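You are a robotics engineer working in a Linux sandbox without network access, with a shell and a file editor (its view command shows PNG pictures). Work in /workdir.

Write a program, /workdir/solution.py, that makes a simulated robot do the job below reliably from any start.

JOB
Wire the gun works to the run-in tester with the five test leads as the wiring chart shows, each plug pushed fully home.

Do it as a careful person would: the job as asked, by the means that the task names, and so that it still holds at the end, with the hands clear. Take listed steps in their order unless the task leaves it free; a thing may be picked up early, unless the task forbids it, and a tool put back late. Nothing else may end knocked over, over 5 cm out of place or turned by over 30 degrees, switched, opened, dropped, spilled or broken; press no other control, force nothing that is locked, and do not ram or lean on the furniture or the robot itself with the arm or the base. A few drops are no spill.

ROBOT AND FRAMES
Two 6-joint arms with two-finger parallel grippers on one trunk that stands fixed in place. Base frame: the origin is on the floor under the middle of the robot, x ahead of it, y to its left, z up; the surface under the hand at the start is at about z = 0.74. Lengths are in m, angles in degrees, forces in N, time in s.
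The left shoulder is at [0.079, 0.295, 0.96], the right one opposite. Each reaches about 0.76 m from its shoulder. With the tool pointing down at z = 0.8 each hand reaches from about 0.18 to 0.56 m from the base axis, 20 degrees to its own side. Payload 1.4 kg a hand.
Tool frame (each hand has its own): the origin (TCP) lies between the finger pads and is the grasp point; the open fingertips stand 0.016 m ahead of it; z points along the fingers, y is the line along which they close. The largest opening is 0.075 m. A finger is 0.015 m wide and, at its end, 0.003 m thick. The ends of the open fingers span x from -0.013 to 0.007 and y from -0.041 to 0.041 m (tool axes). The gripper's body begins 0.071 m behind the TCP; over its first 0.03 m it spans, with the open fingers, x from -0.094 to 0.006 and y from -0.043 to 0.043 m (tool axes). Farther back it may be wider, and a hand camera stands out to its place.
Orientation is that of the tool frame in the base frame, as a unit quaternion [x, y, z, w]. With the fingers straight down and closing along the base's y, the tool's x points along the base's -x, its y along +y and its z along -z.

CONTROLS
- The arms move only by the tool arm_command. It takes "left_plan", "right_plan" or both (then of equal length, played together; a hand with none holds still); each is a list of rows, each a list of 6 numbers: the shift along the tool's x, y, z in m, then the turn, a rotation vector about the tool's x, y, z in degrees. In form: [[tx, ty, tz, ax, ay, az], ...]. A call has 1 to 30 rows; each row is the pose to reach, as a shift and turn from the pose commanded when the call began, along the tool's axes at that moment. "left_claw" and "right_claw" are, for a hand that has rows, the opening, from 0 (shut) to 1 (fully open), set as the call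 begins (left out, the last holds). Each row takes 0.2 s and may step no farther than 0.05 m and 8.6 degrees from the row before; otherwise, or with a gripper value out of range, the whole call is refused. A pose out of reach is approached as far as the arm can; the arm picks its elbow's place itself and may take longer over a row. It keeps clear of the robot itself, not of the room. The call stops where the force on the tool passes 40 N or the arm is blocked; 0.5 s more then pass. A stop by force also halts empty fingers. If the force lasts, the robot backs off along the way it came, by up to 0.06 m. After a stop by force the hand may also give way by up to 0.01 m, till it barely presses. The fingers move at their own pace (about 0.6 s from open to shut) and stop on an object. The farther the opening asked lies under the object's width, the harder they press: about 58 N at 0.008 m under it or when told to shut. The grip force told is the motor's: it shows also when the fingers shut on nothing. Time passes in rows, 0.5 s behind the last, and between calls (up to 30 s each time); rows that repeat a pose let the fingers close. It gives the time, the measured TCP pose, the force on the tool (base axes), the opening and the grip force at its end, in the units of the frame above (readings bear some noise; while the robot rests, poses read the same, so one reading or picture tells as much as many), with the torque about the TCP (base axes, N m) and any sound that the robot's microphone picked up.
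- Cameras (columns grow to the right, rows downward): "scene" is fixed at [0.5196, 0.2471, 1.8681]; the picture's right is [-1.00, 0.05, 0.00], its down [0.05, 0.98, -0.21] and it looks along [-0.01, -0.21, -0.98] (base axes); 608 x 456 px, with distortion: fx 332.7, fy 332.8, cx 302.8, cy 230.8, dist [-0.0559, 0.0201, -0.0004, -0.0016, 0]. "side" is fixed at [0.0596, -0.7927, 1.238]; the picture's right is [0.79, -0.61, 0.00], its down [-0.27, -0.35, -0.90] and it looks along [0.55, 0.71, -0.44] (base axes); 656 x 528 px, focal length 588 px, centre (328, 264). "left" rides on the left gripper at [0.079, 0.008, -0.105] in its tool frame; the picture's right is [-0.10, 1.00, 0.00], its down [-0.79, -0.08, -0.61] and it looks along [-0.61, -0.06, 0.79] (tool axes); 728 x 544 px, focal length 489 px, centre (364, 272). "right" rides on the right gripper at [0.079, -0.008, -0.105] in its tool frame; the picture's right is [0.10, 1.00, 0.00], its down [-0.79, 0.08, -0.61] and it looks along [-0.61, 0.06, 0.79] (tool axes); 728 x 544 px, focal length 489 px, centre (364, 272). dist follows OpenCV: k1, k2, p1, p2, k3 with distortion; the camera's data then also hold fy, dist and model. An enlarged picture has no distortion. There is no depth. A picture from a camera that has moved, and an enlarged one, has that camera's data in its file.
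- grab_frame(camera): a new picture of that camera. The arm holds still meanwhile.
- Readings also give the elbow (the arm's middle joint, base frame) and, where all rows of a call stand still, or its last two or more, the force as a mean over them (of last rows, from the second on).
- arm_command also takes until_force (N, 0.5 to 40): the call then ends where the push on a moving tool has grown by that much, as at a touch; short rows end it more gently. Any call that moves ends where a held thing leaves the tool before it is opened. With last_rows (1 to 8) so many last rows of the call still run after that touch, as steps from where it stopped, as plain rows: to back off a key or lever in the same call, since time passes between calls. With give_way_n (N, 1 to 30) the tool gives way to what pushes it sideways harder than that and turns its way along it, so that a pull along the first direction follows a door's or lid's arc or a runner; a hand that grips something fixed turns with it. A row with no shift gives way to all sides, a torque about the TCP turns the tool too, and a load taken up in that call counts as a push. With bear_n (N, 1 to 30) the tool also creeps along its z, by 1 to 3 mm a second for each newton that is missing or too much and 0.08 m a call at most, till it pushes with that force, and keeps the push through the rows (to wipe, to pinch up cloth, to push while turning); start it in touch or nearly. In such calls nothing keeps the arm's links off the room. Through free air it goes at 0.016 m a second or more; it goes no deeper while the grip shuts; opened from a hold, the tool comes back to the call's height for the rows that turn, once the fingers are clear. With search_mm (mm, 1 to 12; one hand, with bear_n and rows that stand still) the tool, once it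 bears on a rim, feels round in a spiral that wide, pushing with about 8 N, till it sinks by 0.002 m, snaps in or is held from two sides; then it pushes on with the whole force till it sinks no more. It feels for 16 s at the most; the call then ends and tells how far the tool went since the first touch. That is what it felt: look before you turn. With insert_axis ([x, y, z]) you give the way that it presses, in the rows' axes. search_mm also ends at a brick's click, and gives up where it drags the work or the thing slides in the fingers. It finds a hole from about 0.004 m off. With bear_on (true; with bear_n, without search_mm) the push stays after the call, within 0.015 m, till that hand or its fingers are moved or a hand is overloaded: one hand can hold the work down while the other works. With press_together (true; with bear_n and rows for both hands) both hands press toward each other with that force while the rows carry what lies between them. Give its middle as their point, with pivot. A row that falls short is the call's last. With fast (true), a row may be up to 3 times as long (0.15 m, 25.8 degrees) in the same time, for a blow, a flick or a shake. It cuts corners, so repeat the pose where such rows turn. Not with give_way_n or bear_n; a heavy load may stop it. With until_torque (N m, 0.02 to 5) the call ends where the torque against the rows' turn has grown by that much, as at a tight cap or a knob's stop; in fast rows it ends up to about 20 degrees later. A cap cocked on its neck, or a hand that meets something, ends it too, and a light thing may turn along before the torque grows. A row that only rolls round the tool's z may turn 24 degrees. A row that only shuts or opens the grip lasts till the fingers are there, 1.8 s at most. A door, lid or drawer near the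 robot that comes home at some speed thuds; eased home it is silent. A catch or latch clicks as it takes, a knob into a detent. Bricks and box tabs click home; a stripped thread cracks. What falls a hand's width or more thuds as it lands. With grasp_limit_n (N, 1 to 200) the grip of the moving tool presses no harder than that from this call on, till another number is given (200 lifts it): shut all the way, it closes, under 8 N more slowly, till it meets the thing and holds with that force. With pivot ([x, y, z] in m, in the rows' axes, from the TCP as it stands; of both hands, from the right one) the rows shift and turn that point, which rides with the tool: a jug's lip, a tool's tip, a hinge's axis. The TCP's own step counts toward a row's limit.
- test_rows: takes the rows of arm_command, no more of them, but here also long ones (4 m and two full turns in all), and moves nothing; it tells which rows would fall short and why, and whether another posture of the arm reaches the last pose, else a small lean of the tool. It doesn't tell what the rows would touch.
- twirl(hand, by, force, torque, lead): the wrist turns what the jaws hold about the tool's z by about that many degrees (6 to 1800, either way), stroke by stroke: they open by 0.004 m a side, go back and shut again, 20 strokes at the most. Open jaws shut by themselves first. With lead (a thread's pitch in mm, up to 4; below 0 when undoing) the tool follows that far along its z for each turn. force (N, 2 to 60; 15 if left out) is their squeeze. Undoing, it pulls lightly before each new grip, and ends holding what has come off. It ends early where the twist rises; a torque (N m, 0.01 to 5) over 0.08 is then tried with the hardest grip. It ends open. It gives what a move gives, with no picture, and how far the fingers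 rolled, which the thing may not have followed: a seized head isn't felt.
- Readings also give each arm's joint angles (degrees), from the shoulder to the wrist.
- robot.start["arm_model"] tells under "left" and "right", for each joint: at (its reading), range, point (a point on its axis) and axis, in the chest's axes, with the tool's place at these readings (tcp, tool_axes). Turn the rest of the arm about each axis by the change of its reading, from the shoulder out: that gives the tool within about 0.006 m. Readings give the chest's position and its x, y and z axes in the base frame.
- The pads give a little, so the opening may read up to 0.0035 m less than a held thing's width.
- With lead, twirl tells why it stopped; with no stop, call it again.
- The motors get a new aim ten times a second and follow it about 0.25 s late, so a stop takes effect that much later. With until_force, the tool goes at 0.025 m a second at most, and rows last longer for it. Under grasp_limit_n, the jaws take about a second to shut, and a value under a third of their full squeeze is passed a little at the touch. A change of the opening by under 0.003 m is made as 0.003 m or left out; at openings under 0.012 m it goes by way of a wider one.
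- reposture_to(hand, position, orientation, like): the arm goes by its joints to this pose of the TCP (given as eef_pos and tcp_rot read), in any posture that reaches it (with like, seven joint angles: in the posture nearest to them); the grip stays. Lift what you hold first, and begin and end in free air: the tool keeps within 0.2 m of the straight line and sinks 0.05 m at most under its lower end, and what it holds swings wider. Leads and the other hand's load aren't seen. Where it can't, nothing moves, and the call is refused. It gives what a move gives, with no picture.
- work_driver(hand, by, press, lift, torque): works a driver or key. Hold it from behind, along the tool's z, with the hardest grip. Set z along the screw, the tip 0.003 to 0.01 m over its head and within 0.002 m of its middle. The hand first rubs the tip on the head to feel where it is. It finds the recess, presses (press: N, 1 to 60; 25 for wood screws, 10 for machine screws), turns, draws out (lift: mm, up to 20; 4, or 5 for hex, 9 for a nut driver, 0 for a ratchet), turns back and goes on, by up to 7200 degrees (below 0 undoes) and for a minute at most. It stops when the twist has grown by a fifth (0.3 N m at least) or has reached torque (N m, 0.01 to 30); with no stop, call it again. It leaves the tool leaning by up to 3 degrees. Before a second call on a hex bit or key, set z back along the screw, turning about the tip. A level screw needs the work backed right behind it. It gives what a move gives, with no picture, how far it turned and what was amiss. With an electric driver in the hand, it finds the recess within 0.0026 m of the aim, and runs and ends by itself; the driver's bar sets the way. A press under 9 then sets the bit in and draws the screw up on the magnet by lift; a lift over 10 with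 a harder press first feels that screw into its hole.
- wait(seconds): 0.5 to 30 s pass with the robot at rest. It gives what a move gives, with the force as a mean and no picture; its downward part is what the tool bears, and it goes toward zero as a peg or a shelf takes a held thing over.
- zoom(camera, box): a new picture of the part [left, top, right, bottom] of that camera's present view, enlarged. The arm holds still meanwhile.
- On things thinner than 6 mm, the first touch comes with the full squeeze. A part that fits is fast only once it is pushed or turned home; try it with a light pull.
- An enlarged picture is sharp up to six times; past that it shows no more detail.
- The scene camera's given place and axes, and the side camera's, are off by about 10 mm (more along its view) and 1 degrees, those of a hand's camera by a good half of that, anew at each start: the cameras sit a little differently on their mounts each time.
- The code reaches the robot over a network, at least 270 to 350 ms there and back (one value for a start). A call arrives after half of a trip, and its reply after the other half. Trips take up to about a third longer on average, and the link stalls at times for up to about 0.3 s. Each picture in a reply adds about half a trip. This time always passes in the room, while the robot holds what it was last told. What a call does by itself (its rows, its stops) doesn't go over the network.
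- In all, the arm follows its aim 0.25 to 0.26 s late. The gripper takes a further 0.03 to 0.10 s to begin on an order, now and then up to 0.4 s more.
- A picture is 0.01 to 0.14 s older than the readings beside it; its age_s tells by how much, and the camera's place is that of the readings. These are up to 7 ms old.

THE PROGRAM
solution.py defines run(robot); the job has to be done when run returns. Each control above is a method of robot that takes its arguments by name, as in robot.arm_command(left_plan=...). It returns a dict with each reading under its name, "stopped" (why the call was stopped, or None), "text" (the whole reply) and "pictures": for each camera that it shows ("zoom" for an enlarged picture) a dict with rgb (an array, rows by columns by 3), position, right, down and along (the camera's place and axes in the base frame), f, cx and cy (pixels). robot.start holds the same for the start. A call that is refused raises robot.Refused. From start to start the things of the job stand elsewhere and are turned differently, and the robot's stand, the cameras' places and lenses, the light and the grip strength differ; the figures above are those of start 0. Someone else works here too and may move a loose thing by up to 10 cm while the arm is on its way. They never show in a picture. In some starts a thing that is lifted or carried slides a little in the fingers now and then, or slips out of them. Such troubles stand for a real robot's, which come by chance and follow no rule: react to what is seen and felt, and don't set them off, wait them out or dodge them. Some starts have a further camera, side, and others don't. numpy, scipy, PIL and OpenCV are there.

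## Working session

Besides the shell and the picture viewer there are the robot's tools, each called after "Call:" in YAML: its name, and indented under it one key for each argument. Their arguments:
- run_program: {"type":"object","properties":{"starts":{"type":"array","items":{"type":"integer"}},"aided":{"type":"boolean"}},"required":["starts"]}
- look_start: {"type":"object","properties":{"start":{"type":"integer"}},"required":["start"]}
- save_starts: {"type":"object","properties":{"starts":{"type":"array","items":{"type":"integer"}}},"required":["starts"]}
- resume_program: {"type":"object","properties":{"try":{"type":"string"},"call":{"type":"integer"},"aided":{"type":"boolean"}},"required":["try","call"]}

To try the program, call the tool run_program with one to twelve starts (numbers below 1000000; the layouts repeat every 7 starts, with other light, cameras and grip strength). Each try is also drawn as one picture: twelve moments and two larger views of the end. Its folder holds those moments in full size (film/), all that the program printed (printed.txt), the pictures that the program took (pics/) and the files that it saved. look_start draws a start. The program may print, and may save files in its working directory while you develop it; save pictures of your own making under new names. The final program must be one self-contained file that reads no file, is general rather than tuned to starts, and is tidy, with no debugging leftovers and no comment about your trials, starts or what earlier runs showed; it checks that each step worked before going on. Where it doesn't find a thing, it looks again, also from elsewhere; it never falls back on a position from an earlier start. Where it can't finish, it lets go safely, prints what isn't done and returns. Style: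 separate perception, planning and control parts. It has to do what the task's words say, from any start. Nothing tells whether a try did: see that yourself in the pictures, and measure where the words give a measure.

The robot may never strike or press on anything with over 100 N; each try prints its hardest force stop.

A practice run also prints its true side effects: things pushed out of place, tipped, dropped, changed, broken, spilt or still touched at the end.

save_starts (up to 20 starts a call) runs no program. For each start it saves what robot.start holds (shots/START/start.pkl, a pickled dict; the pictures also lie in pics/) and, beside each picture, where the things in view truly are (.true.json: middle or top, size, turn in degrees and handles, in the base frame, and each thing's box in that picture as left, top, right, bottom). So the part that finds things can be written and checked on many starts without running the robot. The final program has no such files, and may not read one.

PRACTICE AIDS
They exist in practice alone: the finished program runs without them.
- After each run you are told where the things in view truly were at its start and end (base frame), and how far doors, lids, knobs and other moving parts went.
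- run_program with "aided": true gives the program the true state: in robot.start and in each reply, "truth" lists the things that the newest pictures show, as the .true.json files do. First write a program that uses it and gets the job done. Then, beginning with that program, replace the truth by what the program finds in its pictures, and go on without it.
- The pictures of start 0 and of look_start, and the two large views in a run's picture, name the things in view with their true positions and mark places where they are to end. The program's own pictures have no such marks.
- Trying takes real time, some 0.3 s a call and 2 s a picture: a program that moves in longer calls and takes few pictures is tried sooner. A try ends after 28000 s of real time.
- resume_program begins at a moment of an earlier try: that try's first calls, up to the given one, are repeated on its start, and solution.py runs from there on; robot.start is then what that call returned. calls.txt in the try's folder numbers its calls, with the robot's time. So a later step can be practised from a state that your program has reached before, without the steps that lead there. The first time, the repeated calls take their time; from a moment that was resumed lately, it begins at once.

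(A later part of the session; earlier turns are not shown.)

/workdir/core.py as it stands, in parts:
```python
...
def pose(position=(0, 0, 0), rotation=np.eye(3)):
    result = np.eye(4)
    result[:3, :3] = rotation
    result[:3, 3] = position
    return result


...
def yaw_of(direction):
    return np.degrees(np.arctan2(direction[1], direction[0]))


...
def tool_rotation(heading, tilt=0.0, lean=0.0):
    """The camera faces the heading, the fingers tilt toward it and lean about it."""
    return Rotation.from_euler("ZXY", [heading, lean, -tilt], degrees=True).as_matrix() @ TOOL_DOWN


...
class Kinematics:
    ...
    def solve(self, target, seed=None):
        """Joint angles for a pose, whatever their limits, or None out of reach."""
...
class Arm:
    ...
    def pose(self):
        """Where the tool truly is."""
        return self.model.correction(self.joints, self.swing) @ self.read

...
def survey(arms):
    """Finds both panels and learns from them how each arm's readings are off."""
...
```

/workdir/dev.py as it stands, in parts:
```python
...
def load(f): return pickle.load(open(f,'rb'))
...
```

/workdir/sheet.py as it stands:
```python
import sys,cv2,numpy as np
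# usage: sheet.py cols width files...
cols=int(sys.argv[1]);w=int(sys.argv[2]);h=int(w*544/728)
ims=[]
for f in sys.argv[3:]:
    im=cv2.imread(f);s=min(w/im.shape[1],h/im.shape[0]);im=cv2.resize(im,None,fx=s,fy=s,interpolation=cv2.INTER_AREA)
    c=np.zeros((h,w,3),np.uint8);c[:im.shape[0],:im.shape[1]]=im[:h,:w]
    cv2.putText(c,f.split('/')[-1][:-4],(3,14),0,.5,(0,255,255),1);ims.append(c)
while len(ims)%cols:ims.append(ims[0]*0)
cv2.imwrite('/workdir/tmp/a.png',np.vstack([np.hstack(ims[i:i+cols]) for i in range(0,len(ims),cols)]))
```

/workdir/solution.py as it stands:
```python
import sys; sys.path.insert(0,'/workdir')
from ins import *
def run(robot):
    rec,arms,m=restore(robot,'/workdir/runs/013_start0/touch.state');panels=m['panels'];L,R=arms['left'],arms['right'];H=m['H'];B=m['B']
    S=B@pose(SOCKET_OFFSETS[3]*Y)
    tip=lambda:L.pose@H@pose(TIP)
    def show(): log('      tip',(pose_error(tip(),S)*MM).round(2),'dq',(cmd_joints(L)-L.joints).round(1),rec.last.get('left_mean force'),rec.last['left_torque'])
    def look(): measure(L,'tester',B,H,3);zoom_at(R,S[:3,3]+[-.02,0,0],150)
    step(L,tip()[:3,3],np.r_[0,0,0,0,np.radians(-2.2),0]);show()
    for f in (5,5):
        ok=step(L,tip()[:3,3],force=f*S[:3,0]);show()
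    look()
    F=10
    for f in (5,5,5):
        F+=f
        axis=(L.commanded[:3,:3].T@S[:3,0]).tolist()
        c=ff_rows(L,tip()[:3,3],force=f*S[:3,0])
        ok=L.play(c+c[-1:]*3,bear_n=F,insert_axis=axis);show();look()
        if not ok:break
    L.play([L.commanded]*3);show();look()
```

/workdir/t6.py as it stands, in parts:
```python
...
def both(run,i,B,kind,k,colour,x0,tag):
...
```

```bash
cd /workdir; export OMP_NUM_THREADS=1; grep -v picture runs/015_start0/log.txt | sed 's/\[0\.4.*e=/e=/' | grep -v "^right\|^chest"; python3 - <<'EOF'
from t6 import *
import glob
_,_,_,m=load('runs/013_start0/touch.state');B=m['panels']['tester']
n=len(glob.glob('runs/015_start0/p*.pkl'))
for i in range(0,n,3): both('015_start0',i,B,'tester',3,'blue',[-.004,0,0],i//3)
EOF
python3 sheet.py 3 640 tmp/b[0-4].png
```

```text
  c122 t=182.4 l n=3 e=[-4.7 -0.6  0.6  0.1  1.1 -0.3] F=[-2.   1.4  2.9] gap=0.0129 g=58.1 
      tip [ 5.55 -0.01 -0.17 -0.23 -1.7  -0.19] dq [-0.2  0.3  0.2 -1.5  0.5 -0.2] None [-0.01, -0.04, 0.03]
  c123 t=183.8 l n=3 e=[-34.8   6.3 -21.5   2.4   7.8  -2.2] F=[-5.8  0.9  1.2] gap=0.0129 g=58.5 
      tip [ 8.69  1.3   1.07 -0.2  -2.37  0.06] dq [-0.7 -0.2 -1.4 -6.2  2.7 -0.1] None [0.01, 0.08, 0.03]
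  c124 t=185.3 l n=3 e=[-60.2   9.8 -47.2   4.5  14.4  -4.4] F=[-6.9 -0.8 -0.4] gap=0.0129 g=58.0 
      tip [14.69  1.93  2.37 -0.4  -3.07  0.37] dq [ -1.1  -1.2  -2.3 -11.    5.1   0.1] None [-0.03, 0.22, 0.03]
   MEASURE panel 162 [ 2.7288  1.9966  1.8824  0.0214 -0.2523  0.4187] plug 0.93 [-0.1896  0.1027 -0.226  -0.1775  0.2092  0.1159] tip [11.46 -0.06  0.19 -0.62 -2.6   0.07]
  c128 t=189.9 l n=11 e=[-81.2  11.3 -76.4   7.9  23.   -6.8] F=[-20.4   1.5   1.9] gap=0.0129 g=57.6 {'bear_n': 15, 'insert_axis': [-0.6511565181792914, -0.05513081223869759, 0.7569384270695577]} || heard: snap
      tip [21.74  3.05  1.93  0.72 -1.73  0.52] dq [ -1.4  -3.4   0.1 -20.2   7.5   0.6] [-22.19, 3.53, 0.31] [0.12, -0.04, 0.2]
   MEASURE panel 70 [ 0.4     1.4764  3.276  -0.0659 -1.0561 -1.5945] plug 0.9 [-0.0611 -0.032   0.2609 -0.2981  0.1666  0.0299] tip [22.43  2.09 -1.52  0.51 -0.51  2.14]
  c132 t=195.3 l n=11 e=[-111.4    7.6 -111.4   10.8   32.9  -10.3] F=[-1.1 -0.2 -1.8] gap=0.0129 g=58.3 {'bear_n': 20, 'insert_axis': [-0.5454184682146017, -0.0775661185121895, 0.8345670684788632]} || stopped in row 11 (left hand): the arm was blocked; the commanded pose is now the measured one
      tip [16.7   0.94 -1.85  1.17  1.01  0.06] dq [0. 0. 0. 0. 0. 0.] [-28.33, 3.4, 3.49] [0.16, -0.29, 0.02]
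   MEASURE panel 155 [0.2637 1.2193 0.0603 0.0454 0.0119 0.0861] plug 0.94 [ 0.1977  0.4176  1.0662 -0.1237 -1.6399  0.1674] tip [16.59  0.07 -0.36  1.01 -0.65  0.13]
  c136 t=198.6 l n=3 e=[ 0.4 -0.1  0.2 -0.  -0.1  0.1] F=[-0.7 -2.  -0.3] gap=0.0129 g=57.8 
      tip [17.13  0.92 -1.58  1.15  0.9   0.18] dq [-0.   0.   0.   0.1 -0.1 -0.1] [-0.72, -1.05, -0.6] [0.02, -0.2, -0.05]
   MEASURE panel 155 [0.3612 1.3344 0.0357 0.0316 0.0366 0.0513] plug 0.93 [-0.0469  0.4568  0.8413 -0.2488 -1.6403  0.0261] tip [16.69 -0.04 -0.29  0.87 -0.79  0.14]
015_start0 0 161 107 111 [ 8.67 -0.12  0.61 -0.67 -0.92 -0.36] own [ 8.75  0.02  0.66 -0.32 -1.21 -0.  ] side [ 8.69 -0.16  0.05 -0.66  0.65 -0.37]
015_start0 3 45 83 53 [10.18  2.9  -2.71  1.9   6.    3.82] own [10.2   3.05 -2.58  1.52  5.69  4.29] side [10.73  2.93 -2.84  1.89  6.28  3.82]
015_start0 6 155 79 95 [13.78 -0.03  0.31  0.34  0.7  -0.22] own [13.87  0.13  0.3   1.33  0.78  0.06] side [13.93 -0.07 -0.55  0.34  2.74 -0.22]
015_start0 9 155 82 70 [13.17 -0.01  1.27  0.85 -1.34  0.07] own [13.27 -0.06  0.52 -0.2   1.07 -0.08] side [13.84 -0.02 -0.63  0.84  2.98  0.09]
```

View /workdir/tmp/a.png

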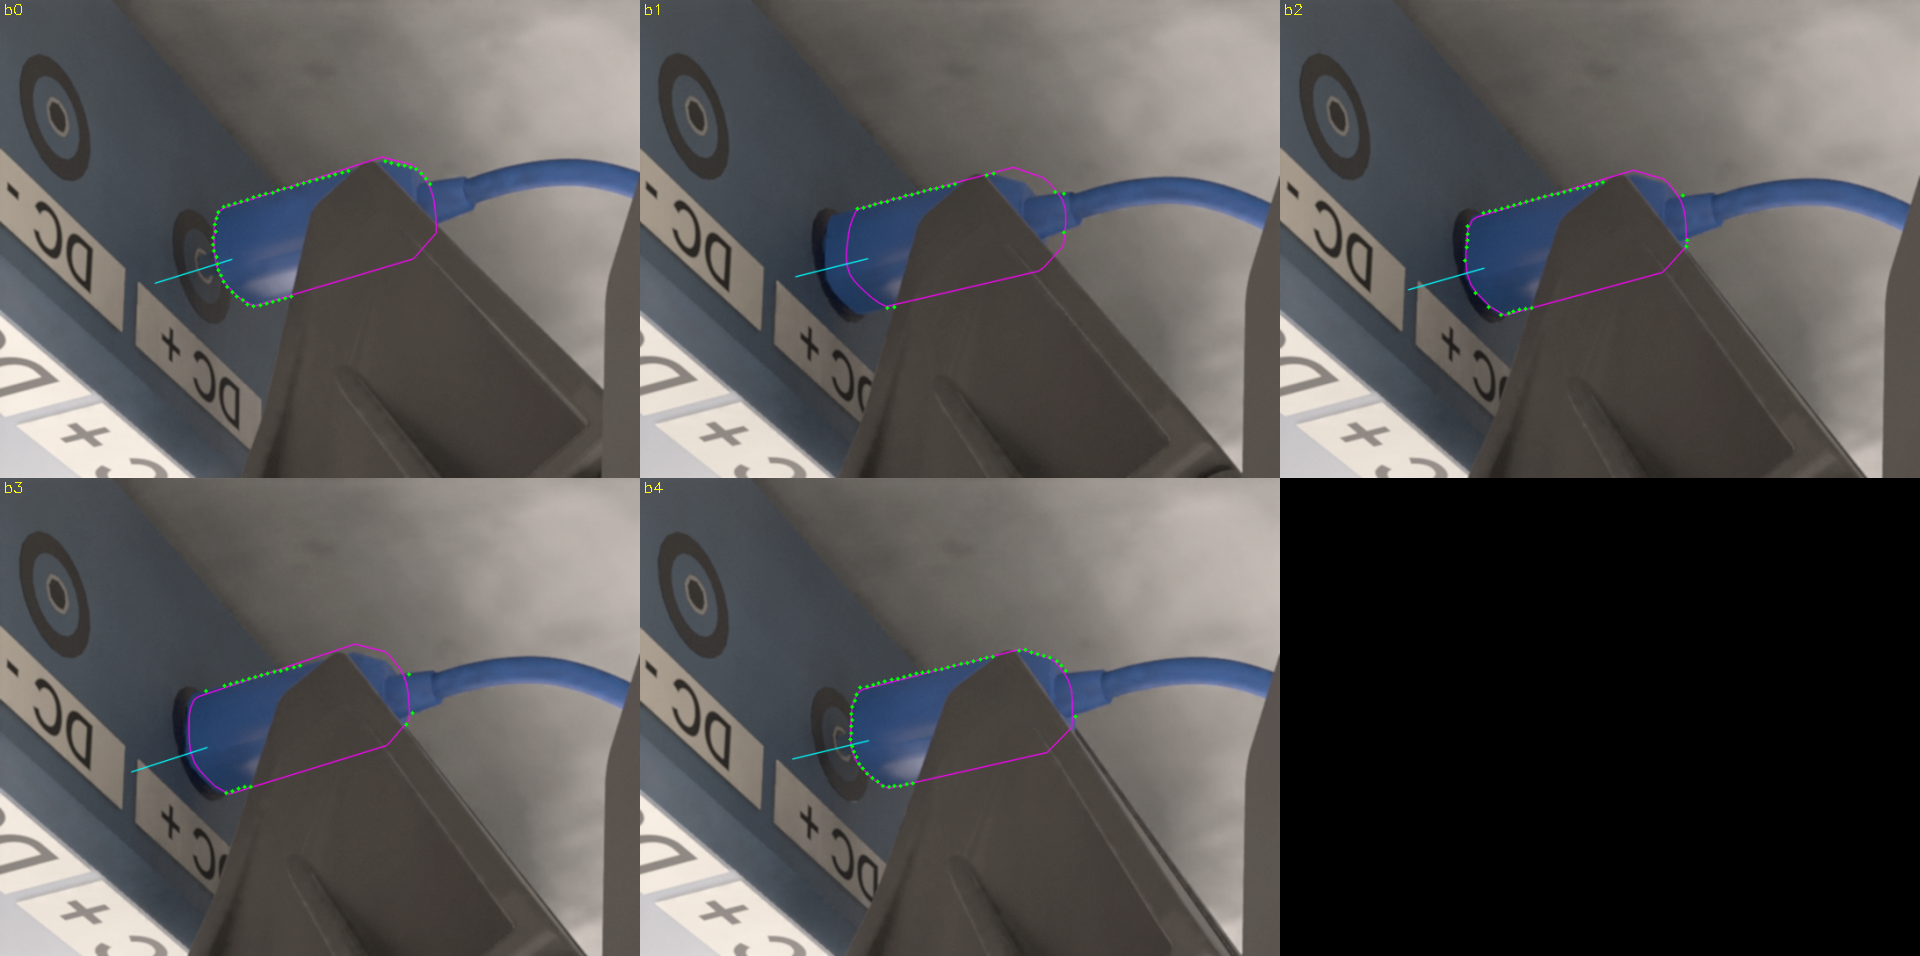

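```bash
cd /workdir; python3 - <<'EOF'
import pickle,cv2,numpy as np
ims=[]
for s in range(12):
    d=pickle.load(open(f'shots/{s}/start.pkl','rb'));p=d['pictures']['scene']
    print(s,np.round(p['position'],2),np.round(p['along'],2),round(p['f']),p['rgb'].shape)
    cv2.imwrite(f'tmp/s{s:02d}.png',p['rgb'][:,:,::-1])
EOF
python3 sheet.py 4 500 tmp/s0[0-7].png
```

```text
0 [0.52 0.25 1.87] [-0.01 -0.21 -0.98] 333 (456, 608, 3)
1 [ 0.36 -0.81  1.55] [ 0.17  0.68 -0.72] 390 (456, 608, 3)
2 [ 0.64 -0.33  1.83] [-0.11  0.3  -0.95] 353 (456, 608, 3)
3 [-0.03 -0.81  1.2 ] [ 0.6   0.71 -0.36] 557 (456, 608, 3)
4 [ 0.4  -0.55  1.75] [ 0.12  0.47 -0.88] 358 (456, 608, 3)
5 [ 0.18 -0.93  1.08] [ 0.4   0.87 -0.27] 522 (456, 608, 3)
6 [ 0.47 -0.03  1.91] [ 0.    0.02 -1.  ] 468 (456, 608, 3)
7 [-0.02 -0.8   1.07] [ 0.62  0.74 -0.25] 545 (456, 608, 3)
8 [0.57 0.17 1.94] [-0.05 -0.16 -0.99] 347 (456, 608, 3)
9 [0.48 0.15 1.91] [ 0.04 -0.13 -0.99] 331 (456, 608, 3)
10 [0.44 0.33 1.88] [ 0.1  -0.27 -0.96] 343 (456, 608, 3)
11 [0.43 0.48 2.22] [ 0.06 -0.3  -0.95] 442 (456, 608, 3)
```

View /workdir/tmp/a.png

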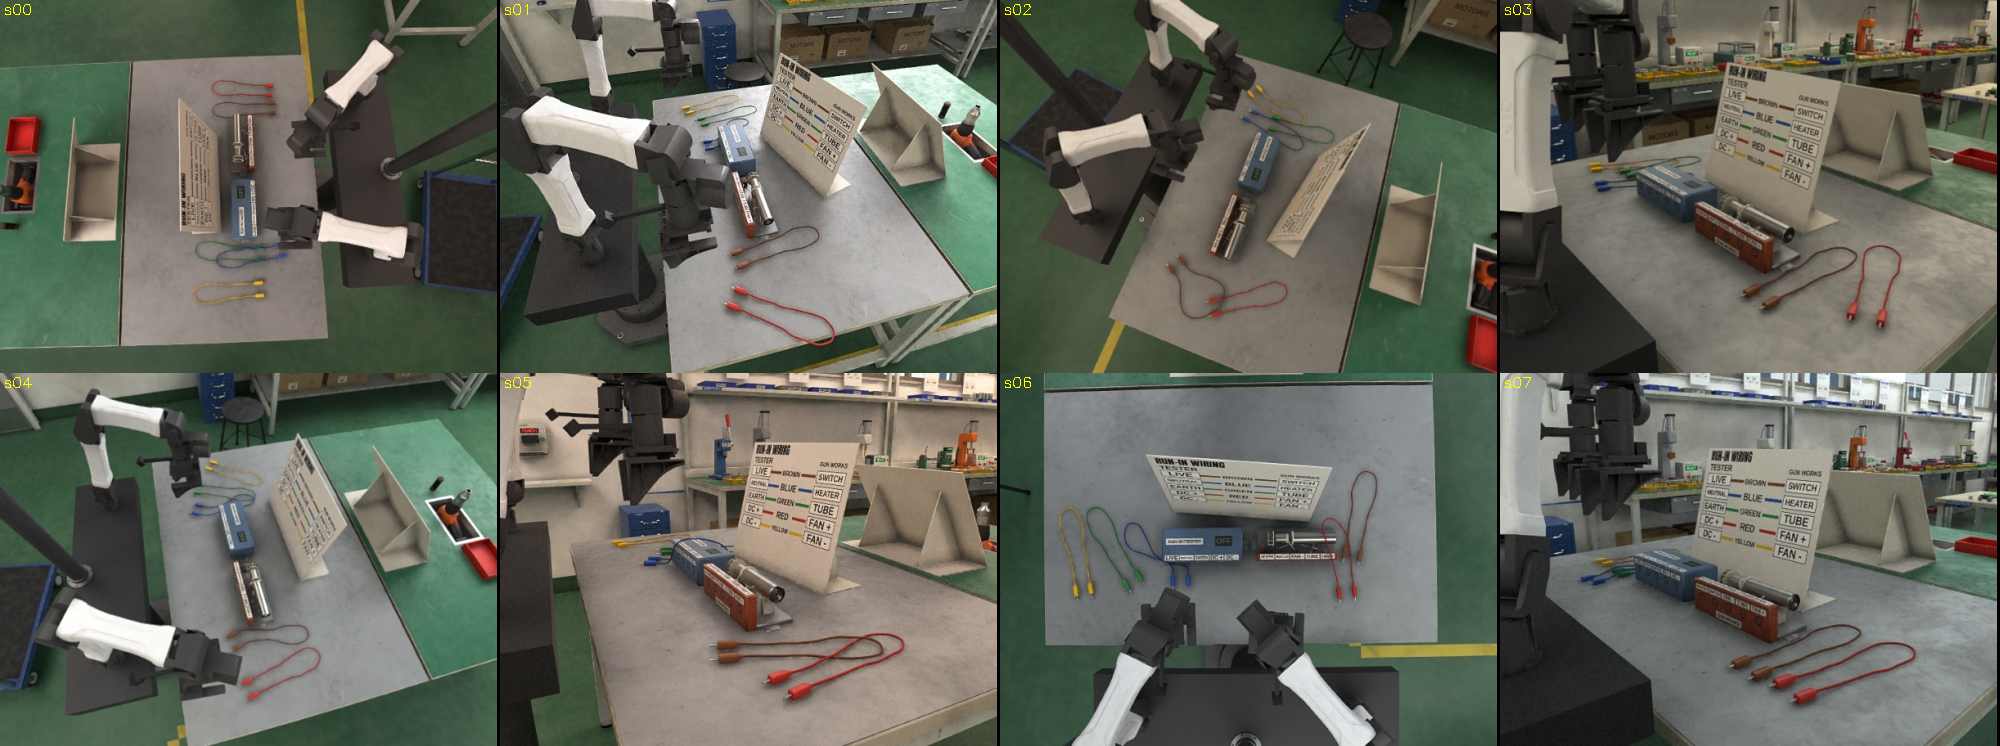

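```bash
cd /workdir; export OMP_NUM_THREADS=1; python3 - <<'EOF'
import pickle
d=pickle.load(open('shots/0/start.pkl','rb'));m=d['arm_model']['left'];print(m['range'],m['at']);print(d['text'][-900:])
from dev import *
for s in range(7):
    _,_,st,m=load(f'runs/006_start{s}/survey.state');print(s,{k:(B[:3,3].round(4),round(yaw_of(B[:,0]),1)) for k,B in m['panels'].items()})
import time
k=st['left']['kinematics'];t=time.time()
for i in range(50): q=k.solve(pose([.4,-.1,.78],tool_rotation(0,33,-10)))
print((time.time()-t)/50,q)
EOF
grep -rl test_rows runs/*/solution.py; cat runs/006_start0/solution.py
```

```text
[[-148.0, 173.0], [-88.0, 118.0], [0.0, 0.0], [2.0, 175.0], [-88.0, 88.0], [2.0, 178.0], [-118.0, 118.0]] [14.93, 11.75, 0.01, 90.49, 77.43, 90.26, 14.99]
time_s: 0.0
left_eef_pos: [0.3325, 0.2164, 0.9847]
left_tcp_rot: [-0.001, 1.0, 0.002, 0.004]
left_wrist_force: [0.6, 0.6, 0.4]
left_torque: [0.01, -0.01, 0.0]
left_finger_gap: 0.075
left_grip_force: 0.0
left_joint angles: [14.9, 11.7, 0.0, 90.5, 77.4, 90.3, 15.0]
left_elbow: [0.1309, 0.281, 1.218]
right_eef_pos: [0.2669, -0.062, 0.9847]
right_tcp_rot: [-0.001, 1.0, 0.001, 0.003]
right_wrist_force: [-0.4, -0.8, 1.1]
right_torque: [0.02, -0.03, -0.01]
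right_finger_gap: 0.075
right_grip_force: 0.0
right_joint angles: [43.6, 16.0, 0.0, 85.2, 78.5, 90.2, 43.5]
right_elbow: [0.127, -0.2361, 1.2141]
chest position: [-0.0, 0.0, 0.9601]
chest axes: [[1.0, -0.0002, 0.0], [0.0002, 1.0, 0.0], [0.0, 0.0, 1.0]]
0 {'gun works': (array([ 0.471 , -0.1515,  0.7726]), np.float64(0.2)), 'tester': (array([0.4693, 0.1288, 0.7725]), np.float64(0.2))}
1 {'gun works': (array([ 0.478 , -0.1496,  0.7715]), np.float64(0.8)), 'tester': (array([0.4743, 0.1309, 0.772 ]), np.float64(0.8))}
2 {'gun works': (array([ 0.4667, -0.1632,  0.7747]), np.float64(-1.2)), 'tester': (array([0.4725, 0.1168, 0.7736]), np.float64(-1.2))}
3 {'gun works': (array([ 0.4684, -0.1579,  0.7725]), np.float64(-0.4)), 'tester': (array([0.4703, 0.122 , 0.7723]), np.float64(-0.4))}
4 {'gun works': (array([ 0.473 , -0.155 ,  0.7726]), np.float64(-0.3)), 'tester': (array([0.4747, 0.1249, 0.7719]), np.float64(-0.3))}
5 {'gun works': (array([ 0.4713, -0.1445,  0.775 ]), np.float64(1.7)), 'tester': (array([0.4631, 0.1359, 0.7752]), np.float64(1.7))}
6 {'gun works': (array([ 0.4692, -0.1572,  0.7731]), np.float64(-0.5)), 'tester': (array([0.4719, 0.1231, 0.773 ]), np.float64(-0.7))}
0.0010681438446044922 [ 52.3849  48.337   86.243   16.9561 110.0317  50.2279]
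runs/002_start0/solution.py
import sys; sys.path.insert(0,'/workdir')
from dev import *
def run(robot):
    rec=Rec(robot);arms={h:Arm(rec,h) for h in HANDS}
    _c=core.calibrate
    def cal(m,p,s,f):
        r=_c(m,p,s,f);print('sightings',len(s),'miss',round(r,2),{k:(B[:3,3],round(yaw_of(B[:,0]),2)) for k,B in p.items()});pickle.dump((s,f),open('sightings.pkl','wb'))
    core.calibrate=cal
    panels=survey(arms)
    save('survey',rec,arms,panels=panels);print('calls',rec.n)
```

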